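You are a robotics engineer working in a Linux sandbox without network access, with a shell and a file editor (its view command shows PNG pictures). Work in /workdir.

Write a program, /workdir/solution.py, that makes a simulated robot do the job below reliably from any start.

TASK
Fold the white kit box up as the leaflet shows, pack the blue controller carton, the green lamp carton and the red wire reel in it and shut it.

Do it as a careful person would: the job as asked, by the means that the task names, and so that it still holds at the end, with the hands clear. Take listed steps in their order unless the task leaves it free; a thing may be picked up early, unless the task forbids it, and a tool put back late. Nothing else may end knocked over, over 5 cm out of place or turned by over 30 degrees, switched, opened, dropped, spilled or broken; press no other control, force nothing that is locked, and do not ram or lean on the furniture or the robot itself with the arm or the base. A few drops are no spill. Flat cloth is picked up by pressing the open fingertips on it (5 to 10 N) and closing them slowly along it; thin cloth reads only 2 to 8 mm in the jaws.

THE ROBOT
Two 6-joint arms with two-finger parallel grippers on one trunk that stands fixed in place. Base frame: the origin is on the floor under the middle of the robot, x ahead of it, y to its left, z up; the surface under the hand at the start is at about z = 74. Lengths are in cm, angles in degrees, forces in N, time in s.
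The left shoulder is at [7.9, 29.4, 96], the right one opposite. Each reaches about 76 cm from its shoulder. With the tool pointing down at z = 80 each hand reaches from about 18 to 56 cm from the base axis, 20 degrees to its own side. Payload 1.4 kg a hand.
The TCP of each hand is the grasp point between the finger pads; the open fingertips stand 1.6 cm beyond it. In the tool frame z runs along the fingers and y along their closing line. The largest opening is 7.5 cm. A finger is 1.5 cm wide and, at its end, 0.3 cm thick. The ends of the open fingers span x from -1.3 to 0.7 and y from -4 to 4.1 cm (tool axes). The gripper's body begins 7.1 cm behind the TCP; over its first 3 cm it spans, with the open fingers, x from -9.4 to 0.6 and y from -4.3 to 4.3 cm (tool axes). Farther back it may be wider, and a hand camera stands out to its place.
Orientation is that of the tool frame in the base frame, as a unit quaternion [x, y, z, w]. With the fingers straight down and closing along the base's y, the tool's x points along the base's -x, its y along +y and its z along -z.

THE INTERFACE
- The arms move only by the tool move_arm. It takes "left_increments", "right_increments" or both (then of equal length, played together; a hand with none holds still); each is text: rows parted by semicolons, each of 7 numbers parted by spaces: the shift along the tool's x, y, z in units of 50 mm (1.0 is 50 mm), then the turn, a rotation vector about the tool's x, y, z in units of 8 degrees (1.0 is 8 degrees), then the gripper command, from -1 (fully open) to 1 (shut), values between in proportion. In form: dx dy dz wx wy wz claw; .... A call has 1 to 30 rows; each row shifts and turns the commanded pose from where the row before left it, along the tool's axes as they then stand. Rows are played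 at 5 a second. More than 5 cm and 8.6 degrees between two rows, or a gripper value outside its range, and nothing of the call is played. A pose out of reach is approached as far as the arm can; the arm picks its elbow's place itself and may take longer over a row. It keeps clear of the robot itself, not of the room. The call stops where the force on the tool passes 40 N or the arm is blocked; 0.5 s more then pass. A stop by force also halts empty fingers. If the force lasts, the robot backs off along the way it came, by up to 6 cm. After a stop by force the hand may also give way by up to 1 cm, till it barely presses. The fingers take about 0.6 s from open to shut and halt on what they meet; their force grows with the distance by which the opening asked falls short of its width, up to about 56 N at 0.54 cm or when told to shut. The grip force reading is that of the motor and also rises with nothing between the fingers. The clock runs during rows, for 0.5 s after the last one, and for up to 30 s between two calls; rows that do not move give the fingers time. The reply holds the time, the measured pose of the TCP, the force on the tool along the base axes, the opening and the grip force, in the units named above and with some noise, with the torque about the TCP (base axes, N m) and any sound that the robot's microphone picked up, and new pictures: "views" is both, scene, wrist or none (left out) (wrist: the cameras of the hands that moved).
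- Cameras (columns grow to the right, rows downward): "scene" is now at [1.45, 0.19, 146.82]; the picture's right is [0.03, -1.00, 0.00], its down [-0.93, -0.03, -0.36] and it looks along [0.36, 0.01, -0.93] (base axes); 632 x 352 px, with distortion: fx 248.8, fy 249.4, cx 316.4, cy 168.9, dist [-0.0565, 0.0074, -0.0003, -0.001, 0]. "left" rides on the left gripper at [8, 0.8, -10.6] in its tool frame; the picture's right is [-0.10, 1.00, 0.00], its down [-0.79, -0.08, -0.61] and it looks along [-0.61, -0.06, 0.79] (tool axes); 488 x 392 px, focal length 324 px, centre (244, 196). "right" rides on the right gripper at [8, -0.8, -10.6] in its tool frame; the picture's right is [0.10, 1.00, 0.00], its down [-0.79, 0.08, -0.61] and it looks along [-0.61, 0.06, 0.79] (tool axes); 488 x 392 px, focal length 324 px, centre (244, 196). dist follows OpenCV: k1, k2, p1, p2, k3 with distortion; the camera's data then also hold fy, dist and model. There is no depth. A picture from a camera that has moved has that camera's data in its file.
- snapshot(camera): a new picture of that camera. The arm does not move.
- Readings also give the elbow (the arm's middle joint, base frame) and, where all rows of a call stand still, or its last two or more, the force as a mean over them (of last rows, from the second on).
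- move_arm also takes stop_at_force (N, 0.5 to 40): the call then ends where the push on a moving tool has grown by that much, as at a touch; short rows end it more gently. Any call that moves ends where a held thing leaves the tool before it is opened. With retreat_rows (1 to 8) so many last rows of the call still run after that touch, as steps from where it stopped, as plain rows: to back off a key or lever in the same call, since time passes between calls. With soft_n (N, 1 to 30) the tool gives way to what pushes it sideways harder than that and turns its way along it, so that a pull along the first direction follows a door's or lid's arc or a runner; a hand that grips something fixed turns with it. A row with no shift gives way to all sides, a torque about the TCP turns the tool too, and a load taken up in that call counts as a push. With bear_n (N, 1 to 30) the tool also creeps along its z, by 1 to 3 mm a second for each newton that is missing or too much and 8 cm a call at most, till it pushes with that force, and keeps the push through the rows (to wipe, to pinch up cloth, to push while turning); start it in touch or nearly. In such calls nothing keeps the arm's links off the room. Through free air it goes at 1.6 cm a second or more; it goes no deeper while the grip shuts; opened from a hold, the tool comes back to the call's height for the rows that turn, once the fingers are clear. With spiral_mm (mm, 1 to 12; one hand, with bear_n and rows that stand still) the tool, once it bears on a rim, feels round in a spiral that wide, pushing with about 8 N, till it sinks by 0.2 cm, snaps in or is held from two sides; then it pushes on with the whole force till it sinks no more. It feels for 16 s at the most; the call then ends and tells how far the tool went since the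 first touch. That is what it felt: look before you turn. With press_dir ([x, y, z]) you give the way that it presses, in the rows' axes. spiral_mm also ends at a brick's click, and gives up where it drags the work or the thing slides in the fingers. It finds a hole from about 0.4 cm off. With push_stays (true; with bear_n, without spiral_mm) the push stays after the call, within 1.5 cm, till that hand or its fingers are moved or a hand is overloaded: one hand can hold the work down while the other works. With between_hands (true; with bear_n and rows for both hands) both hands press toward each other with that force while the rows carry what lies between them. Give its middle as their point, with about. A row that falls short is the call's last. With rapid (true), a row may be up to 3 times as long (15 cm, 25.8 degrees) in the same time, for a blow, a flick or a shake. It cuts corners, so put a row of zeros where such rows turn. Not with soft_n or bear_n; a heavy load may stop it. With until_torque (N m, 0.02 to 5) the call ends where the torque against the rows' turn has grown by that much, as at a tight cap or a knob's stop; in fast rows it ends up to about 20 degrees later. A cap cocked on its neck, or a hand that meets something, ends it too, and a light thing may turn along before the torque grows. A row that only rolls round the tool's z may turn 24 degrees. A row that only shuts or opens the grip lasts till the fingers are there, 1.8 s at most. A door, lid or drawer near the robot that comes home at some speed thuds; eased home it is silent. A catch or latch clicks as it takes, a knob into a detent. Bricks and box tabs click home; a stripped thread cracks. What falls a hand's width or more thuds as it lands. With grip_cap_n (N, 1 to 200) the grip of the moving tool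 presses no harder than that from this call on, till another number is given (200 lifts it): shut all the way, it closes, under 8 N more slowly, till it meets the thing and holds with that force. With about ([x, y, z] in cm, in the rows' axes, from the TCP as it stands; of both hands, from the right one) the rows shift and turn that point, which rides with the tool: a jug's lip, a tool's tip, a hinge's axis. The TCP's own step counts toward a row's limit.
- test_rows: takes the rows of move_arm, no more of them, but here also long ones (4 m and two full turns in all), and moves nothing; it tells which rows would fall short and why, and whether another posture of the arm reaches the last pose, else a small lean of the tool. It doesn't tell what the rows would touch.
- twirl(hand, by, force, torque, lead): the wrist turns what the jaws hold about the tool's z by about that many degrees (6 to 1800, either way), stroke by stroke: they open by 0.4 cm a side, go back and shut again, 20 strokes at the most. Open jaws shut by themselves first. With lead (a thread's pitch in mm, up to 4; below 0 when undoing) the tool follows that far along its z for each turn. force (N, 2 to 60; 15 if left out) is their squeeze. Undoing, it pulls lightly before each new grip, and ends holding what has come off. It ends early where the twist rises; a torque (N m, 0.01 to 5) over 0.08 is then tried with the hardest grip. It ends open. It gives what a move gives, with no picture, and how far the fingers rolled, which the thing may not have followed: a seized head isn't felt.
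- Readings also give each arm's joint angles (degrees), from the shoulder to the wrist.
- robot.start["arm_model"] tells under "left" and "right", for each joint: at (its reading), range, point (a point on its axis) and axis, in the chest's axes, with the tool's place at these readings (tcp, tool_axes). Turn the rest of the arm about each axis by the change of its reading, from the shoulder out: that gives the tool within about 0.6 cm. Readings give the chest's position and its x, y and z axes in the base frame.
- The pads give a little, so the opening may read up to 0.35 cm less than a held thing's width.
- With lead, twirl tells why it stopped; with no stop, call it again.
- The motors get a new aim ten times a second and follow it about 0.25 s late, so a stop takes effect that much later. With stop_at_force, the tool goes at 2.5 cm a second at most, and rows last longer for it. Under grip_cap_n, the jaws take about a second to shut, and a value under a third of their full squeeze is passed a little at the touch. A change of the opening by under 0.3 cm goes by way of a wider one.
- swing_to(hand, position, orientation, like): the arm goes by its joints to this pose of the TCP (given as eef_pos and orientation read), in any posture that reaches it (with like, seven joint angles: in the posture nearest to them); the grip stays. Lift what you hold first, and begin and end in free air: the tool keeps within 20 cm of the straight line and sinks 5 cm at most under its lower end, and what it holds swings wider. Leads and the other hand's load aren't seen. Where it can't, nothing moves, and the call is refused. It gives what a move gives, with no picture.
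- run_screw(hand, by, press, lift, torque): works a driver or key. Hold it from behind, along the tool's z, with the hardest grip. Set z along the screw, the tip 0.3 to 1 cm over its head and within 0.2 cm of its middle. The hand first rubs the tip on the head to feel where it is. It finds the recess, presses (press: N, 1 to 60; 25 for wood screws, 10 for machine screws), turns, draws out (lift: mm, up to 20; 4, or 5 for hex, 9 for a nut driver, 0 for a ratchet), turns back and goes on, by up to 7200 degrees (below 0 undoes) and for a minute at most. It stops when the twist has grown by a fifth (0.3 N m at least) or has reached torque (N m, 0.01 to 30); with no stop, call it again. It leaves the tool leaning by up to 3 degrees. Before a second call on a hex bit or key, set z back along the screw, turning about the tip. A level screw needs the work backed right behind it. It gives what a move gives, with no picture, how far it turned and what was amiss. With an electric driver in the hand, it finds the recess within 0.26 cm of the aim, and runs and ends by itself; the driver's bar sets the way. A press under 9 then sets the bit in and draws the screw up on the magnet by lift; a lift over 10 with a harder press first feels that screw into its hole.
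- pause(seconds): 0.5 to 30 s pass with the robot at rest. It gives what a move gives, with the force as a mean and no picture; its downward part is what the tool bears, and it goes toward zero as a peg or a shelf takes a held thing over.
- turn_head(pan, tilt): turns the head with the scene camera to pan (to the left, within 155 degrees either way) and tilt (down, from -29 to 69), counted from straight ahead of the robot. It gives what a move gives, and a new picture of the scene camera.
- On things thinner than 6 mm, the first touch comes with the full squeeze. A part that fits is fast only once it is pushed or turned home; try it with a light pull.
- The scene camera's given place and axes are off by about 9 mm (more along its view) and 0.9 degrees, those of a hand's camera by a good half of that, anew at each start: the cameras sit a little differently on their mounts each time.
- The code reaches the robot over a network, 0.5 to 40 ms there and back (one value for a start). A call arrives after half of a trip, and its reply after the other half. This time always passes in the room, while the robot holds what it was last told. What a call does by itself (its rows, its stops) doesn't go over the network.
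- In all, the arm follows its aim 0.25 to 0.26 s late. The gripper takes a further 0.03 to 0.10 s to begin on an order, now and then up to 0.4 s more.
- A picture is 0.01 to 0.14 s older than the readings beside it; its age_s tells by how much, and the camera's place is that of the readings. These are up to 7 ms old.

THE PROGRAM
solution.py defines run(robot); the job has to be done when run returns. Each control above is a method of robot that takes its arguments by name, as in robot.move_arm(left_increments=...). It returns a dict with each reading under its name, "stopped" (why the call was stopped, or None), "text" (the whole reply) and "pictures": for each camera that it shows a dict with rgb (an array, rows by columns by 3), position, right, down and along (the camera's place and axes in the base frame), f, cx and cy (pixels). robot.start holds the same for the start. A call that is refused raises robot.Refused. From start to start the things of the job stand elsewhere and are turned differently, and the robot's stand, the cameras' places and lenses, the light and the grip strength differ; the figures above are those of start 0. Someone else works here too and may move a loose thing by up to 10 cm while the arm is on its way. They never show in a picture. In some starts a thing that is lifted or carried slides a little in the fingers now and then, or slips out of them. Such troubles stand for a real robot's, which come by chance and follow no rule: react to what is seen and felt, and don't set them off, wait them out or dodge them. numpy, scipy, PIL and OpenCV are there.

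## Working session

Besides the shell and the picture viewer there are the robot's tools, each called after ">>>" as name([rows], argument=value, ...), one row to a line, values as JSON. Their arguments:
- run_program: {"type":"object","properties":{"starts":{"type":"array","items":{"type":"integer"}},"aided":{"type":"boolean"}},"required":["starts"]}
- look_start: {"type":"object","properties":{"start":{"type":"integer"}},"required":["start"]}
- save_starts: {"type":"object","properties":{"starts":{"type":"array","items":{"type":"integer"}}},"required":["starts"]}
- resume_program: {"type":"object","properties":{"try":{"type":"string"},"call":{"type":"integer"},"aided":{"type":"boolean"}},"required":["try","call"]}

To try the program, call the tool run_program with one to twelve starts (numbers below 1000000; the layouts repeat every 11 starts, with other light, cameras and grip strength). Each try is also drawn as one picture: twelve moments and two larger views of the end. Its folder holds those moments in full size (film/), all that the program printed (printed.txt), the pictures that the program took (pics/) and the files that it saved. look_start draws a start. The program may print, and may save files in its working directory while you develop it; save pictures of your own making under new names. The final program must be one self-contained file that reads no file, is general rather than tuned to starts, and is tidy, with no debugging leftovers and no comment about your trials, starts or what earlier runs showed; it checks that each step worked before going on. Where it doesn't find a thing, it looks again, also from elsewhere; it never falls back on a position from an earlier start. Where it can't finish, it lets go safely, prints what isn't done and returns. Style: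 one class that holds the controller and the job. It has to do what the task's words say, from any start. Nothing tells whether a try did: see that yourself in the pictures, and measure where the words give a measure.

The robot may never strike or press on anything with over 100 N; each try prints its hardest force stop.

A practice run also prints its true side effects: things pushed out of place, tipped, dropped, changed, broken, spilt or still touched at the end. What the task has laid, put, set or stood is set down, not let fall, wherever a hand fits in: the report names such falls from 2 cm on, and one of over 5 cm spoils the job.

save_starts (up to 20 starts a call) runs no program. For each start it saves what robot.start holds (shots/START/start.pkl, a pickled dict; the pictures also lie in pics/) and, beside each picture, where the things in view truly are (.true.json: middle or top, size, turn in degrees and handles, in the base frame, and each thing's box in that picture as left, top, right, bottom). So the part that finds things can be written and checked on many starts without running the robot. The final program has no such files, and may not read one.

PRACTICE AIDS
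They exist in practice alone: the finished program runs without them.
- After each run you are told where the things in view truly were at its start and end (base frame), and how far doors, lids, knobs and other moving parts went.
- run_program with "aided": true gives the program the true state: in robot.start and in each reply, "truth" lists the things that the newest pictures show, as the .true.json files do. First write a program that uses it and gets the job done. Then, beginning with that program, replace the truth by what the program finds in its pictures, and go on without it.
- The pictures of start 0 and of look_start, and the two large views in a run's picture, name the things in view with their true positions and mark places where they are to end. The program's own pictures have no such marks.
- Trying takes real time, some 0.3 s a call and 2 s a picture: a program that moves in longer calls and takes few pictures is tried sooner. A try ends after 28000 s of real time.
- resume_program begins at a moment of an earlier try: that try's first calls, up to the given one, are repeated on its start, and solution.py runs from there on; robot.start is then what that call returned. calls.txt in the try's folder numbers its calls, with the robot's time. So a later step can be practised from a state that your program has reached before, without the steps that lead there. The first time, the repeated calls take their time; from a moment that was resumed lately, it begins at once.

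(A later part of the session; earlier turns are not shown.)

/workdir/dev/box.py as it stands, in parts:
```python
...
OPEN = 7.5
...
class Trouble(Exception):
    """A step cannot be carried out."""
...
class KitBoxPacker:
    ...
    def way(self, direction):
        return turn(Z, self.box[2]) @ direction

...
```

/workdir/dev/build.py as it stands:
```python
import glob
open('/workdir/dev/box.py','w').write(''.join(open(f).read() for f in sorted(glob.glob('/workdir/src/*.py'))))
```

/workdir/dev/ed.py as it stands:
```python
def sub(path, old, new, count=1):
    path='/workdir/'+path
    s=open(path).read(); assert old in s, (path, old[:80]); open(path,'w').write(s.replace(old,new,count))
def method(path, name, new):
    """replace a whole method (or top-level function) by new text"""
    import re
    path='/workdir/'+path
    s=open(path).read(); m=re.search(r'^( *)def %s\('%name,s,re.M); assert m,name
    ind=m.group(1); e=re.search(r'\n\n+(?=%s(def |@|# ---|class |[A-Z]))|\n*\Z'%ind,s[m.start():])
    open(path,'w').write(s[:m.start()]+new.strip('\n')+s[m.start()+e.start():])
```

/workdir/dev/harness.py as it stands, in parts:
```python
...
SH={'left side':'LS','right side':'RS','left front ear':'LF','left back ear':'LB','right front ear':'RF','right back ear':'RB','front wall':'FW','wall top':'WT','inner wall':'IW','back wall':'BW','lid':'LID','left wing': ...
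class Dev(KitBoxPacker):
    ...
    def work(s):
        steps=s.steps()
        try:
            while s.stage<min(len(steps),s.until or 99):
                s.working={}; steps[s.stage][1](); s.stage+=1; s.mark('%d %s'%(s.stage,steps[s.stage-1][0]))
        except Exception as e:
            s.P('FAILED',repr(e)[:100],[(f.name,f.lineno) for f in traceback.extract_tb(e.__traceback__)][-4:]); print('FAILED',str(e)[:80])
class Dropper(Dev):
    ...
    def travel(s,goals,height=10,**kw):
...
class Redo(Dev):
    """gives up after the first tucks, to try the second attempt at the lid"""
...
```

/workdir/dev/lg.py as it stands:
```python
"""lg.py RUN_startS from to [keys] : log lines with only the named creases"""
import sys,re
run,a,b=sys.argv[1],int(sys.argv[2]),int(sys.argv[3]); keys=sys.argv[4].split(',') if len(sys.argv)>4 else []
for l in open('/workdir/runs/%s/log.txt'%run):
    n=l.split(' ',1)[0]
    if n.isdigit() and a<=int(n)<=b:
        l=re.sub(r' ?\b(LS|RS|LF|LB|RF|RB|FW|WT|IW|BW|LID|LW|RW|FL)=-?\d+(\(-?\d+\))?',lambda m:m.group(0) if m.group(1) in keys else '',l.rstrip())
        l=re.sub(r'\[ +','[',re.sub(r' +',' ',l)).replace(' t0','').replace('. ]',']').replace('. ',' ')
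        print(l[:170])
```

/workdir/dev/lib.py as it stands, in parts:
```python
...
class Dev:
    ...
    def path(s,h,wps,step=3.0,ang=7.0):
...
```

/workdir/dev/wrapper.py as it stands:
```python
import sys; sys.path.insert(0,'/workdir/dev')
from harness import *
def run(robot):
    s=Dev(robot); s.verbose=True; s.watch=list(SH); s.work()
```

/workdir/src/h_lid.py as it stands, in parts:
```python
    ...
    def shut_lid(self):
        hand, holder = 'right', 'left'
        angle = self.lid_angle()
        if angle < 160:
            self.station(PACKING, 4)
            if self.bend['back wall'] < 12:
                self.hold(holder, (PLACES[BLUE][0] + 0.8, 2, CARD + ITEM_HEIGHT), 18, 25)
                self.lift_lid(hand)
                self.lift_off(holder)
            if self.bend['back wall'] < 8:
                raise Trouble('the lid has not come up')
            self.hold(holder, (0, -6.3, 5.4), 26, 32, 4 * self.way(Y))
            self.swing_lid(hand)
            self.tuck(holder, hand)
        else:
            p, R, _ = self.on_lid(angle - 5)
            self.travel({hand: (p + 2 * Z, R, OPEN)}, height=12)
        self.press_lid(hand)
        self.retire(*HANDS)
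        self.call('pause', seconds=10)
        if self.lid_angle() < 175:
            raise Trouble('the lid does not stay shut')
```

```bash
cd /workdir && python3 dev/lg.py 086_start62 990 1200 BW,LID,FL | grep -v -E "hardest|hold/|approach" | cut -c1-150
```

```text
990 tuck/steer l[-0.2 -5 7.2] F[-1 -2 0] w0.0 r[-0.1 3 6.2] F[-1 1 3] w7.5 BW=89 LID=64 FL=119 B35.8,2.1,-179
991 tuck/steer l[0 -5.1 6.4] F[0 -2 0] w0.0 r[-0.1 2.6 5.9] F[2 3 4] w7.5 BW=90 LID=67 FL=122 B35.7,2.1,-179
992 tuck/steer l[0 -5.1 6.4] F[0 -1 -1] w0.0 r[-0.1 2.9 5.8] F[-1 1 4] w7.5 BW=87 LID=72 FL=118 B35.7,2.1,-179
993 tuck/steer l[-0.1 -5.4 6.3] F[-1 -2 -1] w0.0 r[-0.1 2.7 5.5] F[2 3 4] w7.5 BW=88 LID=76 FL=118 B35.7,2.1,-179
994 tuck/steer l[-0 -5.5 6.2] F[-2 -2 -3] w0.0 r[-0.1 2.8 5.3] F[1 3 5] w7.5 BW=86 LID=80 FL=115 B35.7,2.1,-179
995 shut_lid/tuck l[-0.1 -14.1 10.7] F[-1 1 -1] w0.0 BW=86 LID=81 FL=94 B35.7,2.0,-179
995 TROUBLE simulated jam ['shut_lid', 'press_lid']
995 <lambda> l[-0.1 -14.1 10.7] F[-1 1 -1] w0.0 BW=86 LID=81 FL=94 B35.7,2.0,-179
996 back_off/withdraw l[-0.1 -14.2 10.9] F[-3 1 -1] w0.0 BW=86 LID=81 FL=94 B35.7,2.0,-179
997 back_off/withdraw l[-0.1 -14.2 10.9] F[-3 1 0] w0.0 BW=86 LID=81 FL=94 B35.7,2.0,-179
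998 back_off/withdraw BW=86 LID=81 FL=94 B35.7,2.0,-179
999 back_off/withdraw r[-0.2 3 5.4] F[2 1 0] w7.5 BW=86 LID=81 FL=94 B35.7,2.0,-179
1000 back_off/withdraw r[-0.2 3 5.4] F[1 1 0] w7.5 BW=86 LID=81 FL=94 B35.7,2.0,-179
1001 back_off/withdraw r[-0.3 5.9 12.3] F[1 0 -2] w7.5 BW=86 LID=81 FL=94 B35.7,2.0,-179
1002 retire/travel BW=86 LID=81 FL=94 B35.7,2.0,-179
1003 retire/travel BW=86 LID=81 FL=94 B35.7,2.0,-179
1005 look 0.73 box [35.8 2.4 -179] err [0.1 0.4 -0] BW=86 LID=83 FL=86(94)
1006 shut_lid/travel r[-0.1 3.8 8] F[0 1 1] w7.5 BW=86 LID=81 FL=94 B35.7,2.0,-179
1006 TROUBLE simulated jam ['shut_lid', 'press_lid']
1006 <lambda> r[-0.1 3.8 8] F[0 1 1] w7.5 BW=86 LID=81 FL=94 B35.7,2.0,-179
1007 back_off/withdraw r[-0.4 3.9 8.3] F[1 1 -1] w7.5 BW=86 LID=81 FL=94 B35.7,2.0,-179
1008 back_off/withdraw r[-0.4 3.9 8.4] F[1 0 0] w7.5 BW=86 LID=81 FL=94 B35.7,2.0,-179
1009 back_off/withdraw BW=86 LID=81 FL=94 B35.7,2.0,-179
1010 retire/travel BW=86 LID=81 FL=94 B35.7,2.0,-179
1012 look 0.73 box [35.8 2.4 -179] err [0.1 0.4 0] BW=86 LID=84 FL=86(94)
1013 shut_lid/travel r[0 3.6 8] F[-1 -1 1] w7.5 BW=86 LID=81 FL=94 B35.7,2.0,-179
1014 press_lid/steer r[-0 3 5.9] F[0 3 18] w7.5 BW=87 LID=81 FL=94 B35.7,2.0,-179
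1014 TROUBLE the right hand is held back ['shut_lid', 'press_lid', 'press_lid', 'steer']
1014 <lambda> r[-0 3 5.9] F[0 3 18] w7.5 BW=87 LID=81 FL=94 B35.7,2.0,-179
1015 back_off/withdraw r[-0.1 3 6.2] F[0 -1 -1] w7.5 BW=86 LID=81 FL=94 B35.7,2.0,-179
1016 back_off/withdraw r[-0.1 3 6.2] F[0 0 0] w7.5 BW=86 LID=81 FL=94 B35.7,2.0,-179
1017 back_off/withdraw r[-0.4 5.1 13.6] F[-1 -1 -1] w7.5 BW=86 LID=81 FL=94 B35.7,2.0,-179
1018 retire/travel BW=86 LID=81 FL=94 B35.7,2.0,-179
1020 look 0.73 box [35.8 2.4 -179] err [0.1 0.4 0] BW=86 LID=83 FL=86(94)
1021 shut_lid/travel r[-0.1 3.8 8.2] F[0 0 1] w7.5 BW=86 LID=81 FL=94 B35.7,2.0,-179
1022 press_lid/steer r[-0.1 3 6] F[0 3 17] w7.5 BW=86 LID=81 FL=94 B35.7,2.0,-179
1022 TROUBLE the right hand is held back ['shut_lid', 'press_lid', 'press_lid', 'steer']
1022 <lambda> r[-0.1 3 6] F[0 3 17] w7.5 BW=86 LID=81 FL=94 B35.7,2.0,-179
1023 back_off/withdraw r[-0.3 3.1 6.3] F[-2 -1 0] w7.5 BW=86 LID=81 FL=94 B35.7,2.0,-179
1024 back_off/withdraw r[-0.1 3 6.3] F[0 0 -1] w7.5 BW=86 LID=80 FL=94 B35.7,2.0,-179
1025 back_off/withdraw r[-0.5 5.1 13.5] F[-1 -2 -1] w7.5 BW=86 LID=80 FL=94 B35.7,2.0,-179
1026 retire/travel BW=86 LID=80 FL=94 B35.7,2.0,-179
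1028 look 0.73 box [35.8 2.4 -179] err [0.1 0.4 -0] BW=86 LID=83 FL=86(94)
1029 shut_lid/travel r[-0.1 3.6 8.3] F[-2 0 2] w7.5 BW=86 LID=80 FL=94 B35.7,2.0,-179
1030 press_lid/steer r[-0.1 3 6] F[0 3 16] w7.5 BW=86 LID=80 FL=94 B35.7,2.0,-179
1031 press_lid/steer r[0.1 3.1 5.8] F[-2 2 26] w7.4 BW=86 LID=80 FL=94 B35.7,2.0,-179
1031 TROUBLE the right hand is held back ['shut_lid', 'press_lid', 'press_lid', 'steer']
1031 <lambda> r[0.1 3.1 5.8] F[-2 2 26] w7.4 BW=86 LID=80 FL=94 B35.7,2.0,-179
1032 back_off/withdraw r[-0.2 3 6.3] F[3 0 0] w7.5 BW=86 LID=80 FL=94 B35.7,2.0,-179
1033 back_off/withdraw r[-0.2 3 6.3] F[0 1 0] w7.5 BW=86 LID=80 FL=94 B35.7,2.0,-179
1034 back_off/withdraw r[-0.5 5 13.5] F[0 -1 -2] w7.5 BW=86 LID=80 FL=94 B35.7,2.0,-179
1035 retire/travel BW=86 LID=80 FL=94 B35.7,2.0,-179
1037 look 0.72 box [35.8 2.5 -179.1] err [0.1 0.5 -0.1] BW=86 LID=83(80) FL=86(94)
1038 shut_lid/travel r[-0 3.4 8.3] F[-1 -1 2] w7.5 BW=86 LID=80 FL=94 B35.7,2.0,-179
1039 press_lid/steer r[-0.1 2.9 6] F[0 3 14] w7.5 BW=86 LID=80 FL=94 B35.7,2.0,-179
1040 press_lid/steer r[0 3.1 5.8] F[-3 1 25] w7.4 BW=86 LID=80 FL=94 B35.7,2.0,-179
1040 TROUBLE the right hand is held back ['shut_lid', 'press_lid', 'press_lid', 'steer']
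1040 <lambda> r[0 3.1 5.8] F[-3 1 25] w7.4 BW=86 LID=80 FL=94 B35.7,2.0,-179
1041 back_off/withdraw r[-0.1 2.9 6.3] F[3 1 0] w7.5 BW=86 LID=80 FL=94 B35.7,2.0,-179
1042 back_off/withdraw r[-0.1 2.9 6.3] F[2 2 -1] w7.5 BW=86 LID=80 FL=94 B35.7,2.0,-179
1043 back_off/withdraw r[-0.4 5 13.5] F[0 0 -2] w7.5 BW=86 LID=80 FL=94 B35.7,2.0,-179
1044 retire/travel BW=86 LID=80 FL=94 B35.7,2.0,-179
1046 look 0.69 box [35.8 2.5 -179.2] err [0.1 0.5 -0.2] BW=86 LID=83 FL=86(94)
1047 shut_lid/travel r[-0.1 3.6 8.4] F[1 0 1] w7.5 BW=86 LID=80 FL=94 B35.7,2.0,-179
1048 press_lid/steer r[-0.2 2.9 6] F[0 2 15] w7.5 BW=86 LID=80 FL=94 B35.7,2.0,-179
1049 press_lid/steer r[-0 3.1 5.8] F[-3 1 26] w7.4 BW=86 LID=80 FL=94 B35.6,2.0,-180
1049 TROUBLE the right hand is held back ['shut_lid', 'press_lid', 'press_lid', 'steer']
1049 <lambda> r[-0 3.1 5.8] F[-3 1 26] w7.4 BW=86 LID=80 FL=94 B35.6,2.0,-180
1050 back_off/withdraw r[-0.2 3 6.3] F[2 0 -1] w7.5 BW=86 LID=80 FL=94 B35.6,2.0,-180
1051 back_off/withdraw r[-0.2 3.1 6.3] F[1 0 0] w7.5 BW=86 LID=80 FL=94 B35.6,2.0,-180
1052 back_off/withdraw r[-0.3 5.1 13.5] F[0 0 -1] w7.5 BW=86 LID=80 FL=94 B35.6,2.0,-180
1053 retire/travel BW=86 LID=80 FL=94 B35.6,2.0,-180
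1053 FAILED Trouble('the right hand is held back') [('shut_lid', 1800), ('press_lid', 92), ('press_lid', 1762), ('steer', 1318)]
```

```bash
cd /workdir && cat > tmp/e1.py <<'EOF'
import sys; sys.path.insert(0,'dev')
from ed import *
f='src/h_lid.py'
sub(f,'''            self.travel({hand: (p + 2 * Z, R, OPEN)}, height=12)
''','''            self.travel({hand: (p + 1.6 * self.way(Y), R, OPEN)}, height=12)
''')
EOF
python3 tmp/e1.py && python3 dev/build.py && cat >> dev/harness.py <<'EOF'
    early=0
    def on_flap(s,angle,bend):
        if angle>=160 and s.early>0:
            s.early-=1; raise Trouble('simulated early jam')
        return super().on_flap(angle,bend)
EOF
cat > solution.py <<'EOF'
import sys; sys.path.insert(0,'/workdir/dev')
from harness import *
def run(robot):
    s=Redo(robot); s.fails=1; s.early=2; s.verbose=True; s.watch=list(SH); s.work()
EOF
```

```text
(no output)
```

>>> resume_program(try="084_start62", call=931, aided=true)

```text
start 62: the program ran to its end; ended at 1743 s after 173 calls; force stops 0; side effects: none; picture: runs/087_start62/film.png
truly, at the start (base frame, cm): white kit box middle [49.0, -3.1, 74.1], turned -178.0 degrees; blue controller carton middle [34.0, 22.0, 74.9], turned 58.0 degrees; white kit box inside top [49.0, -3.2, 74.3], turned -178.0 degrees; green lamp carton middle [30.5, -11.0, 74.9], turned 61.0 degrees; red wire reel middle [38.3, -33.2, 74.9], turned 127.0 degrees; white kit box right front ear middle [37.6, 5.9, 74.1], turned to -0.0 degrees (shut 90.0, open 0.0); white kit box right side middle [37.8, -3.4, 74.1], turned to -0.0 degrees (shut 90.0, open 0.0); white kit box right back ear middle [38.1, -12.6, 74.1], turned to 0.0 degrees (shut 90.0, open 0.0); white kit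 box right lid wing middle [39.4, -21.6, 74.1], turned to 0.0 degrees (shut 90.0, open 0.0); white kit box front wall middle [48.8, 6.1, 74.1], turned to -0.0 degrees (shut 90.0, open 0.0); white kit box wall top middle [48.7, 9.0, 74.1], turned to -0.0 degrees (shut 90.0, open 0.0); white kit box inner wall middle [48.6, 11.9, 74.1], turned to -0.0 degrees (shut 90.0, open 0.0); white kit box back wall middle [49.3, -12.3, 74.1], turned to -0.0 degrees (shut 90.0, open 0.0); white kit box lid middle [49.5, -21.0, 74.1], turned to -0.0 degrees (shut 90.0, open 0.0); white kit box lid flap middle [49.7, -29.2, 74.1], turned to 0.0 degrees (shut 90.0, open 0.0); white kit box left front ear middle [60.0, 6.5, 74.1], turned to -0.0 degrees (shut 90.0, open 0.0)
truly, at the end (base frame, cm): white kit box middle [36.1, 4.1, 74.1], turned -177.0 degrees; blue controller carton middle [39.8, 3.4, 75.2], turned -87.0 degrees; white kit box inside top [36.1, 3.9, 74.3], turned -177.0 degrees; green lamp carton middle [33.2, 6.2, 75.2], turned 3.0 degrees; red wire reel middle [32.6, 0.8, 75.2], turned -114.0 degrees; white kit box wall top middle [35.8, 10.4, 79.3], turned to 82.5 degrees (shut 90.0, open 0.0); white kit box front wall middle [35.8, 10.8, 76.7], turned to 89.5 degrees (shut 90.0, open 0.0); white kit box inner wall middle [35.8, 10.0, 76.8], turned to 96.6 degrees (shut 90.0, open 0.0); white kit box lid flap middle [35.8, 9.6, 76.8], turned to 85.8 degrees (shut 90.0, open 0.0); white kit box lid middle [36.1, 3.4, 79.1], turned to 93.9 degrees (shut 90.0, open 0.0); white kit box right side middle [27.4, 3.7, 76.7], turned to 89.6 degrees (shut 90.0, open 0.0); white kit box right lid wing middle [28.1, 3.3, 77.2], turned to 94.2 degrees (shut 90.0, open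 0.0); white kit box left side middle [44.7, 4.5, 76.7], turned to 89.9 degrees (shut 90.0, open 0.0); white kit box left lid wing middle [44.3, 4.0, 77.2], turned to 90.6 degrees (shut 90.0, open 0.0); white kit box right back ear middle [30.6, -2.5, 76.7], turned to 89.4 degrees (shut 90.0, open 0.0); white kit box back wall middle [36.4, -2.7, 76.7], turned to 87.6 degrees (shut 90.0, open 0.0)
truly, parts that move: white kit box right front ear turns from 90 (shut) to 0 (open) degrees: -0 at the start, -0 to -0 on the way, -0 at the end; white kit box right side turns from 90 (shut) to 0 (open) degrees: -0 at the start, -0 to 89.6 on the way, 89.6 at the end; white kit box right back ear turns from 90 (shut) to 0 (open) degrees: 0 at the start, 0 to 90.1 on the way, 89.4 at the end; white kit box right lid wing turns from 90 (shut) to 0 (open) degrees: 0 at the start, 0 to 97.5 on the way, 94.2 at the end; white kit box front wall turns from 90 (shut) to 0 (open) degrees: -0 at the start, -0 to 90.6 on the way, 89.5 at the end; white kit box wall top turns from 90 (shut) to 0 (open) degrees: -0 at the start, -0 to 82.5 on the way, 82.5 at the end; white kit box inner wall turns from 90 (shut) to 0 (open) degrees: -0 at the start, -0 to 96.6 on the way, 96.6 at the end; white kit box back wall turns from 90 (shut) to 0 (open) degrees: -0 at the start, -0 to 90.5 on the way, 87.6 at the end
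```

```bash
cd /workdir && python3 dev/lg.py 087_start62 988 1300 BW,LID,FL | grep -v -E "hardest|hold/|approach|withdraw|retire|tuck/settle" | cut -c1-130
```

```text
988 tuck/steer l[-0.1 -4.9 8.8] F[1 -3 3] w0.0 r[0 3.7 6.3] F[1 3 -3] w7.5 BW=84 LID=67 FL=101 B35.6,1.6,-180
989 tuck/steer l[-0.1 -4.7 8] F[1 -3 2] w0.0 r[-0.1 3.2 6.5] F[-1 3 1] w7.5 BW=86 LID=64 FL=116 B35.7,1.9,-179
990 tuck/steer l[-0.1 -4.8 7.4] F[0 -2 2] w0.0 r[-0.1 2.9 6.6] F[3 4 1] w7.5 BW=88 LID=62 FL=121 B35.7,2.0,-179
991 tuck/steer l[-0.1 -5 7.3] F[1 -2 2] w0.0 r[-0.1 2.9 6.4] F[0 2 5] w7.5 BW=88 LID=63 FL=119 B35.7,2.0,-179
992 tuck/steer l[0 -5 7.1] F[-1 -1 -1] w0.0 r[-0 3.2 6.1] F[0 2 4] w7.5 BW=85 LID=68 FL=115 B35.7,2.0,-179
992 TROUBLE simulated early jam ['shut_lid', 'tuck', 'on_flap']
992 <lambda> l[0 -5 7.1] F[-1 -1 -1] w0.0 r[-0 3.2 6.1] F[0 2 4] w7.5 BW=85 LID=68 FL=115 B35.7,2.0,-179
1002 look 0.82 box [35.8 2.5 -178.9] err [0 0.4 0.1] BW=50 LID=38 FL=63(66)
1003 look 0.82 box [35.8 2.5 -178.9] err [0 0.4 0.1] BW=50 LID=37 FL=64
1007 look l 0.76 box [35.9 2.5 -179] err [0.1 0.4 -0] BW=50 LID=37 FL=65
1012 shut_lid/hold l[0.2 -6.4 5.1] F[-1 -7 25] w0.0 BW=50 LID=38 FL=66 B35.8,2.1,-179
1013 swing_lid/travel r[0.1 30.1 12.2] F[0 0 1] w0.0 BW=50 LID=38 FL=66 B35.8,2.0,-179
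1014 shut_lid/swing_lid r[0.4 21.2 1.6] F[-3 1 -1] w0.0 BW=50 LID=38 FL=66 B35.7,2.0,-179
1015 shut_lid/swing_lid r[-0.2 16.5 8.7] F[1 -1 2] w7.5 BW=49 LID=38 FL=66 B35.7,2.0,-179
1016 follow/steer r[0 13.8 9.3] F[-3 0 -1] w7.5 BW=49 LID=38 FL=66 B35.7,2.0,-179
1017 follow/steer r[0.1 11.6 9.9] F[0 1 -1] w7.5 BW=57 LID=38 FL=66 B35.7,2.0,-179
1018 follow/steer r[0.1 9.3 10.4] F[1 0 -1] w7.5 BW=65 LID=41 FL=66 B35.7,2.0,-179
1019 follow/steer r[-0 8 10.4] F[3 1 1] w7.5 BW=69 LID=44 FL=66 B35.7,2.0,-179
1020 follow/steer r[-0.1 7.1 8.6] F[-1 0 1] w7.5 BW=71 LID=51 FL=66 B35.7,2.0,-179
1021 swing_lid/steer r[-0 6.7 7.3] F[0 1 4] w7.5 BW=75 LID=54 FL=66 B35.7,2.0,-179
1022 swing_lid/steer r[0.1 5.4 6.6] F[2 1 2] w7.5 BW=82 LID=56 FL=66 B35.7,2.0,-179
1023 swing_lid/steer r[-0.1 4.2 6.4] F[2 2 1] w7.5 BW=88 LID=56 FL=66 B35.7,2.0,-179
1024 shut_lid/tuck l[-0.1 -11 12.8] F[-1 0 -1] w0.0 BW=88 LID=56 FL=66 B35.7,2.0,-179
1027 tuck/steer l[-0 -6.6 11.3] F[1 0 2] w0.0 r[-0.2 3.7 6.3] F[1 1 1] w7.5 BW=90 LID=57 FL=66 B35.8,2.3,-179
1028 tuck/steer l[-0.1 -6.5 10.4] F[0 -1 1] w0.0 r[-0.2 3.7 6.3] F[-4 -1 0] w7.5 BW=90 LID=57 FL=66 B35.8,2.3,-179
1029 tuck/steer l[0 -5.8 9.6] F[1 -2 3] w0.0 r[-0 3.9 6.3] F[-2 0 -1] w7.5 BW=87 LID=62 FL=76 B35.8,2.3,-179
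1030 tuck/steer l[-0 -5.2 9.1] F[1 -3 1] w0.0 r[0.2 3.9 6.3] F[-1 2 -1] w7.5 BW=86 LID=63 FL=90 B35.7,2.3,-179
1031 tuck/steer l[-0 -4.7 8.8] F[0 -3 3] w0.0 r[0.1 3.5 6.4] F[1 4 -1] w7.5 BW=86 LID=63 FL=107 B35.8,2.5,-179
1032 tuck/steer l[-0 -4.7 8.2] F[1 -3 2] w0.0 r[-0.2 3 6.6] F[4 4 2] w7.5 BW=86 LID=62 FL=119 B35.9,3.0,-178
1033 tuck/steer l[-0.1 -4.7 8.1] F[-1 -3 0] w0.0 r[-0.1 3 6.5] F[-1 2 2] w7.5 BW=86 LID=63 FL=119 B35.9,3.0,-178
1034 tuck/steer l[-0 -5 7.3] F[0 -1 2] w0.0 r[-0.2 2.9 6.3] F[2 2 3] w7.5 BW=86 LID=66 FL=118 B35.9,3.0,-178
1034 TROUBLE simulated early jam ['shut_lid', 'tuck', 'on_flap']
1034 <lambda> l[-0 -5 7.3] F[0 -1 2] w0.0 r[-0.2 2.9 6.3] F[2 2 3] w7.5 BW=86 LID=66 FL=118 B35.9,3.0,-178
1044 look 0.84 box [36 3.6 -178.1] err [0 0.5 -0.1] BW=51 LID=36 FL=63(68)
1045 look 0.86 box [36 3.6 -178.1] err [0 0.5 -0.1] BW=51 LID=36 FL=64(68)
1049 look l 0.77 box [36.1 3.7 -178.2] err [0.1 0.6 -0.2] BW=50 LID=37 FL=65(68)
1056 shut_lid/hold l[0.2 -6.4 5.1] F[-1 -7 23] w0.0 BW=50 LID=38 FL=68 B36.0,3.1,-178
1057 swing_lid/travel r[0 30.1 12.1] F[0 0 0] w0.0 BW=50 LID=38 FL=68 B36.0,3.1,-178
1058 shut_lid/swing_lid r[0.4 21.2 1.7] F[-2 0 -1] w0.0 BW=50 LID=38 FL=68 B36.0,3.1,-178
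1059 shut_lid/swing_lid r[-0.2 16.5 8.8] F[0 -1 2] w7.5 BW=50 LID=38 FL=68 B36.0,3.1,-178
1060 follow/steer r[-0 13.7 9.3] F[-3 0 -1] w7.5 BW=50 LID=38 FL=68 B36.0,3.1,-178
1061 follow/steer r[0 11.5 10.2] F[-3 1 -1] w7.5 BW=58 LID=38 FL=68 B36.0,3.1,-178
1062 follow/steer r[0.1 9.4 10.5] F[1 0 0] w7.5 BW=64 LID=42 FL=68 B36.0,3.1,-178
1063 follow/steer r[0 7.9 10.6] F[4 1 0] w7.5 BW=69 LID=44 FL=68 B36.0,3.1,-178
1064 follow/steer r[-0.1 7.2 8.7] F[0 1 2] w7.5 BW=71 LID=51 FL=68 B36.0,3.1,-178
1065 swing_lid/steer r[-0.1 6.7 7.3] F[1 1 2] w7.5 BW=75 LID=54 FL=68 B36.0,3.1,-178
1066 swing_lid/steer r[0.1 5.6 6.6] F[3 2 0] w7.5 BW=82 LID=56 FL=68 B36.0,3.1,-178
1067 swing_lid/steer r[0 4.4 6.4] F[3 2 1] w7.5 BW=88 LID=56 FL=68 B36.0,3.0,-178
1068 shut_lid/tuck l[-0.3 -11.1 12.9] F[-1 1 -2] w0.0 BW=88 LID=56 FL=68 B36.0,3.1,-178
1071 tuck/steer l[0 -6.5 11.4] F[1 -1 2] w0.0 r[-0.3 3.5 6.5] F[1 2 2] w7.5 BW=90 LID=55 FL=68 B36.2,3.8,-178
1072 tuck/steer l[-0.1 -6.3 10.5] F[0 0 1] w0.0 r[0.2 3.8 6.1] F[-2 -2 0] w7.5 BW=88 LID=59 FL=68 B36.1,3.8,-178
1073 tuck/steer l[-0.1 -5.8 9.6] F[0 -2 3] w0.0 r[-0 3.8 6.2] F[0 0 -2] w7.5 BW=84 LID=66 FL=78 B36.1,3.8,-178
1074 tuck/steer l[-0.1 -5.3 9.3] F[0 -3 2] w0.0 r[0 3.7 6.3] F[-3 0 -1] w7.5 BW=84 LID=65 FL=90 B36.1,3.7,-178
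1075 tuck/steer l[-0.1 -4.7 8.8] F[0 -3 2] w0.0 r[-0.1 3.6 6.4] F[1 2 -2] w7.5 BW=84 LID=66 FL=106 B36.1,3.7,-178
1076 tuck/steer l[0.1 -4.8 8.1] F[0 -2 2] w0.0 r[-0.2 3.2 6.5] F[1 4 -1] w7.5 BW=85 LID=64 FL=115 B36.2,4.0,-178
1077 tuck/steer l[-0 -4.9 7.4] F[0 -2 1] w0.0 r[-0.2 3 6.5] F[3 4 0] w7.5 BW=87 LID=64 FL=118 B36.2,4.0,-177
1078 tuck/steer l[-0.1 -4.9 7.2] F[0 -1 1] w0.0 r[-0.1 3.1 6.4] F[-1 2 4] w7.5 BW=86 LID=66 FL=117 B36.2,4.0,-177
1079 tuck/steer l[0 -5.2 6.5] F[1 -2 0] w0.0 r[-0.1 2.5 6] F[2 5 6] w7.5 BW=90 LID=66 FL=122 B36.2,4.0,-177
1080 tuck/steer l[0 -5.2 6.5] F[0 -1 1] w0.0 r[-0.1 2.7 5.8] F[-1 1 5] w7.5 BW=88 LID=71 FL=119 B36.2,4.0,-177
1081 tuck/steer l[0 -5.5 6.1] F[0 -4 1] w0.0 r[-0.1 2.8 5.4] F[1 3 4] w7.5 BW=86 LID=78 FL=115 B36.2,4.0,-177
1082 tuck/steer l[-0.1 -5.6 6.2] F[-2 -3 -1] w0.0 r[-0.1 2.8 5.3] F[2 4 4] w7.5 BW=86 LID=80 FL=114 B36.2,4.0,-177
1083 shut_lid/tuck l[-0.2 -14 11] F[0 -1 -1] w0.0 BW=86 LID=81 FL=94 B36.1,3.9,-178
1083 TROUBLE simulated jam ['shut_lid', 'press_lid']
1083 <lambda> l[-0.2 -14 11] F[0 -1 -1] w0.0 BW=86 LID=81 FL=94 B36.1,3.9,-178
1093 look 0.69 box [36.2 4.3 -177.2] err [0.1 0.4 0.8] BW=86 LID=83 FL=86(94)
1094 shut_lid/travel r[0.2 5.1 6.1] F[1 1 1] w7.5 BW=86 LID=81 FL=94 B36.1,3.9,-178
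1095 press_lid/steer r[-0.2 2.9 5.3] F[3 3 3] w7.5 BW=89 LID=82 FL=95 B36.1,4.1,-177
1096 press_lid/steer r[-0.2 3 4.7] F[3 1 2] w7.5 BW=90 LID=89 FL=91 B36.1,4.1,-177
1097 press_lid/steer r[-0.1 3 4.4] F[2 3 2] w7.5 BW=90 LID=93 FL=87 B36.1,4.1,-177
1098 shut_lid/press_lid r[-0.1 3 4.5] F[1 3 4] w7.5 BW=90 LID=93 FL=87 B36.1,4.1,-177
1099 shut_lid/press_lid r[0.1 3.9 8.8] F[0 0 -1] w7.5 BW=88 LID=94 FL=86 B36.1,4.1,-177
1101 <lambda>/shut_lid BW=88 LID=94 FL=86 B36.1,4.1,-177
1103 look 0.72 box [36.1 4.5 -177.1] err [0 0.4 -0.1] BW=87 LID=94 FL=86
1104 MARK 13 shut the lid clock 1743.5 real 353
```

```bash
cd /workdir && cp dev/wrapper.py solution.py && cp dev/box.py dev/box_088.py
```

```text
(no output)
```

>>> run_program(starts=[72,73,74,75,76,77,78,79,80,81,82,83], aided=true)

```text
start 72: the program ran to its end; ended at 1501 s after 925 calls; force stops 0; side effects: none; picture: runs/088_start72/film.png
truly, at the start (base frame, cm): white kit box middle [40.4, -2.8, 74.1], turned -69.0 degrees; blue controller carton middle [35.5, 17.3, 74.9], turned 165.0 degrees; white kit box inside top [40.6, -2.7, 74.3], turned -69.0 degrees; green lamp carton middle [49.6, -23.9, 74.9], turned -169.0 degrees; red wire reel middle [25.4, -31.4, 74.9], turned -29.0 degrees; white kit box left side middle [36.4, 7.7, 74.1], turned to -0.0 degrees (shut 90.0, open 0.0); white kit box left front ear middle [27.7, 4.3, 74.1], turned to -0.0 degrees (shut 90.0, open 0.0); white kit box right front ear middle [35.8, -16.6, 74.1], turned to -0.0 degrees (shut 90.0, open 0.0); white kit box left back ear middle [44.9, 11.0, 74.1], turned to 0.0 degrees (shut 90.0, open 0.0); white kit box right side middle [44.4, -13.3, 74.1], turned to -0.0 degrees (shut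 90.0, open 0.0); white kit box front wall middle [31.8, -6.1, 74.1], turned to -0.0 degrees (shut 90.0, open 0.0); white kit box inner wall middle [26.4, -8.2, 74.1], turned to -0.0 degrees (shut 90.0, open 0.0); white kit box wall top middle [29.1, -7.1, 74.1], turned to -0.0 degrees (shut 90.0, open 0.0); white kit box back wall middle [49.0, 0.5, 74.1], turned to -0.0 degrees (shut 90.0, open 0.0); white kit box left lid wing middle [53.8, 13.2, 74.1], turned to 0.0 degrees (shut 90.0, open 0.0); white kit box right back ear middle [53.0, -9.9, 74.1], turned to 0.0 degrees (shut 90.0, open 0.0)
truly, at the end (base frame, cm): white kit box middle [36.5, 2.3, 74.1], turned -179.0 degrees; blue controller carton middle [40.3, 1.5, 75.2], turned 91.0 degrees; white kit box inside top [36.5, 2.1, 74.3], turned -179.0 degrees; green lamp carton middle [33.4, 4.7, 75.2], turned -179.0 degrees; red wire reel middle [33.1, -0.7, 75.2], turned 80.0 degrees; white kit box wall top middle [36.4, 8.7, 79.3], turned to 84.3 degrees (shut 90.0, open 0.0); white kit box front wall middle [36.4, 9.0, 76.7], turned to 89.5 degrees (shut 90.0, open 0.0); white kit box inner wall middle [36.4, 8.3, 76.8], turned to 94.8 degrees (shut 90.0, open 0.0); white kit box lid flap middle [36.4, 7.8, 76.5], turned to 84.6 degrees (shut 90.0, open 0.0); white kit box back wall middle [36.6, -4.5, 76.7], turned to 87.7 degrees (shut 90.0, open 0.0); white kit box right back ear middle [30.8, -4.1, 76.6], turned to 89.5 degrees (shut 90.0, open 0.0); white kit box lid middle [36.5, 1.6, 78.9], turned to 95.2 degrees (shut 90.0, open 0.0); white kit box left back ear middle [42.4, -4.0, 76.7], turned to 89.5 degrees (shut 90.0, open 0.0); white kit box right side middle [27.9, 2.2, 76.7], turned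 to 91.1 degrees (shut 90.0, open 0.0); white kit box left side middle [45.1, 2.4, 76.7], turned to 89.8 degrees (shut 90.0, open 0.0); white kit box left lid wing middle [44.6, 1.9, 77.0], turned to 93.4 degrees (shut 90.0, open 0.0)
truly, parts that move: white kit box left side turns from 90 (shut) to 0 (open) degrees: -0 at the start, -0 to 150.8 on the way, 89.8 at the end; white kit box left front ear turns from 90 (shut) to 0 (open) degrees: -0 at the start, -43.6 to 154.6 on the way, 89.6 at the end; white kit box right front ear turns from 90 (shut) to 0 (open) degrees: -0 at the start, -59.7 to 159.1 on the way, 89.6 at the end; white kit box left back ear turns from 90 (shut) to 0 (open) degrees: 0 at the start, -43.6 to 154.8 on the way, 89.5 at the end; white kit box right side turns from 90 (shut) to 0 (open) degrees: -0 at the start, -0 to 155.3 on the way, 91.1 at the end; white kit box front wall turns from 90 (shut) to 0 (open) degrees: -0 at the start, -0.4 to 90.8 on the way, 89.5 at the end; white kit box inner wall turns from 90 (shut) to 0 (open) degrees: -0 at the start, -0 to 110.6 on the way, 94.8 at the end; white kit box wall top turns from 90 (shut) to 0 (open) degrees: -0 at the start, -1 to 95.7 on the way, 84.3 at the end

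start 73: the program ran to its end; ended at 1623 s after 1025 calls; force stops 1, the hardest at 40 N; side effects: none; picture: runs/088_start73/film.png
truly, at the start (base frame, cm): white kit box middle [49.0, -3.1, 74.1], turned -178.0 degrees; blue controller carton middle [34.0, 22.0, 74.9], turned 58.0 degrees; white kit box inside top [49.0, -3.2, 74.3], turned -178.0 degrees; green lamp carton middle [30.5, -11.0, 74.9], turned 61.0 degrees; red wire reel middle [38.3, -33.2, 74.9], turned 127.0 degrees; white kit box right lid wing middle [39.4, -21.6, 74.1], turned to 0.0 degrees (shut 90.0, open 0.0); white kit box right back ear middle [38.1, -12.6, 74.1], turned to 0.0 degrees (shut 90.0, open 0.0); white kit box right front ear middle [37.6, 5.9, 74.1], turned to -0.0 degrees (shut 90.0, open 0.0); white kit box right side middle [37.8, -3.4, 74.1], turned to -0.0 degrees (shut 90.0, open 0.0); white kit box lid middle [49.5, -21.0, 74.1], turned to -0.0 degrees (shut 90.0, open 0.0); white kit box back wall middle [49.3, -12.3, 74.1], turned to -0.0 degrees (shut 90.0, open 0.0); white kit box lid flap middle [49.7, -29.2, 74.1], turned to 0.0 degrees (shut 90.0, open 0.0); white kit box front wall middle [48.8, 6.1, 74.1], turned to -0.0 degrees (shut 90.0, open 0.0); white kit box wall top middle [48.7, 9.0, 74.1], turned to -0.0 degrees (shut 90.0, open 0.0); white kit box inner wall middle [48.6, 11.9, 74.1], turned to -0.0 degrees (shut 90.0, open 0.0); white kit box left lid wing middle [59.6, -21.0, 74.1], turned to 0.0 degrees (shut 90.0, open 0.0)
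truly, at the end (base frame, cm): white kit box middle [36.1, 1.4, 74.1], turned 179.0 degrees; blue controller carton middle [39.8, 1.2, 75.2], turned -90.0 degrees; white kit box inside top [36.1, 1.2, 74.3], turned 179.0 degrees; green lamp carton middle [33.4, 3.5, 75.2], turned -1.0 degrees; red wire reel middle [28.2, -40.3, 74.9], turned 132.0 degrees; white kit box lid flap middle [35.7, -23.8, 75.9], turned to 57.1 degrees (shut 90.0, open 0.0); white kit box right lid wing middle [27.8, -16.7, 76.0], turned to 94.3 degrees (shut 90.0, open 0.0); white kit box lid middle [35.8, -16.5, 74.2], turned to 0.1 degrees (shut 90.0, open 0.0); white kit box left lid wing middle [43.9, -16.9, 76.0], turned to 92.7 degrees (shut 90.0, open 0.0); white kit box wall top middle [36.2, 7.8, 79.3], turned to 81.6 degrees (shut 90.0, open 0.0); white kit box front wall middle [36.2, 8.1, 76.7], turned to 89.5 degrees (shut 90.0, open 0.0); white kit box inner wall middle [36.2, 7.4, 76.8], turned to 97.5 degrees (shut 90.0, open 0.0); white kit box back wall middle [36.0, -7.8, 74.1], turned to 0.0 degrees (shut 90.0, open 0.0); white kit box right back ear middle [30.3, -5.0, 76.6], turned to 87.3 degrees (shut 90.0, open 0.0); white kit box left back ear middle [41.8, -5.2, 76.7], turned to 85.0 degrees (shut 90.0, open 0.0); white kit box right side middle [27.5, 1.5, 76.7], turned to 91.4 degrees (shut 90.0, open 0.0)
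truly, parts that move: white kit box right lid wing turns from 90 (shut) to 0 (open) degrees: 0 at the start, 0 to 165.3 on the way, 94.3 at the end; white kit box right back ear turns from 90 (shut) to 0 (open) degrees: 0 at the start, -66.4 to 159.5 on the way, 87.3 at the end; white kit box right front ear turns from 90 (shut) to 0 (open) degrees: -0 at the start, -66.4 to 158.8 on the way, 89.6 at the end; white kit box right side turns from 90 (shut) to 0 (open) degrees: -0 at the start, -0 to 157.3 on the way, 91.4 at the end; white kit box lid turns from 90 (shut) to 0 (open) degrees: -0 at the start, -1.1 to 1.6 on the way, 0.1 at the end; white kit box back wall turns from 90 (shut) to 0 (open) degrees: -0 at the start, -0.7 to 2.8 on the way, 0 at the end; white kit box lid flap turns from 90 (shut) to 0 (open) degrees: 0 at the start, 0 to 102.9 on the way, 57.1 at the end; white kit box front wall turns from 90 (shut) to 0 (open) degrees: -0 at the start, -0.3 to 91.2 on the way, 89.5 at the end
FAILED the red wire reel has shifted in the fingers

start 74: the program ran to its end; ended at 1530 s after 948 calls; force stops 0; side effects: none; picture: runs/088_start74/film.png
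truly, at the start (base frame, cm): white kit box middle [45.1, 12.5, 74.1], turned -46.0 degrees; blue controller carton middle [22.5, 1.0, 74.9], turned -106.0 degrees; white kit box inside top [45.2, 12.7, 74.3], turned -46.0 degrees; green lamp carton middle [50.6, -18.0, 74.9], turned 44.0 degrees; red wire reel middle [32.2, -11.5, 74.9], turned -117.0 degrees; white kit box left side middle [37.3, 20.6, 74.1], turned to -0.0 degrees (shut 90.0, open 0.0); white kit box left front ear middle [30.7, 14.2, 74.1], turned to -0.0 degrees (shut 90.0, open 0.0); white kit box left back ear middle [44.0, 27.0, 74.1], turned to 0.0 degrees (shut 90.0, open 0.0); white kit box front wall middle [38.4, 6.2, 74.1], turned to -0.0 degrees (shut 90.0, open 0.0); white kit box wall top middle [36.3, 4.2, 74.1], turned to -0.0 degrees (shut 90.0, open 0.0); white kit box inner wall middle [34.3, 2.2, 74.1], turned to -0.0 degrees (shut 90.0, open 0.0); white kit box back wall middle [51.7, 18.9, 74.1], turned to -0.0 degrees (shut 90.0, open 0.0); white kit box left lid wing middle [51.3, 32.4, 74.1], turned to 0.0 degrees (shut 90.0, open 0.0); white kit box right side middle [52.8, 4.4, 74.1], turned to -0.0 degrees (shut 90.0, open 0.0); white kit box right front ear middle [46.1, -2.0, 74.1], turned to -0.0 degrees (shut 90.0, open 0.0); white kit box lid middle [58.0, 24.9, 74.1], turned to -0.0 degrees (shut 90.0, open 0.0)
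truly, at the end (base frame, cm): white kit box middle [35.9, 2.4, 74.1], turned 180.0 degrees; blue controller carton middle [39.4, 1.7, 75.2], turned -91.0 degrees; white kit box inside top [35.9, 2.2, 74.3], turned 180.0 degrees; green lamp carton middle [32.7, 4.7, 75.2], turned -1.0 degrees; red wire reel middle [32.3, -0.6, 75.2], turned -50.0 degrees; white kit box wall top middle [35.9, 8.8, 79.3], turned to 83.5 degrees (shut 90.0, open 0.0); white kit box front wall middle [35.9, 9.1, 76.7], turned to 89.5 degrees (shut 90.0, open 0.0); white kit box inner wall middle [35.9, 8.4, 76.8], turned to 95.7 degrees (shut 90.0, open 0.0); white kit box lid flap middle [35.9, 7.9, 76.7], turned to 85.3 degrees (shut 90.0, open 0.0); white kit box back wall middle [35.8, -4.4, 76.7], turned to 87.7 degrees (shut 90.0, open 0.0); white kit box right back ear middle [30.0, -3.9, 76.7], turned to 89.5 degrees (shut 90.0, open 0.0); white kit box left back ear middle [41.6, -4.0, 76.7], turned to 89.5 degrees (shut 90.0, open 0.0); white kit box lid middle [35.9, 1.7, 79.0], turned to 94.4 degrees (shut 90.0, open 0.0); white kit box right side middle [27.2, 2.5, 76.7], turned to 89.7 degrees (shut 90.0, open 0.0); white kit box left side middle [44.5, 2.4, 76.7], turned to 89.7 degrees (shut 90.0, open 0.0); white kit box left lid wing middle [43.9, 1.9, 77.1], turned to 93.9 degrees (shut 90.0, open 0.0)
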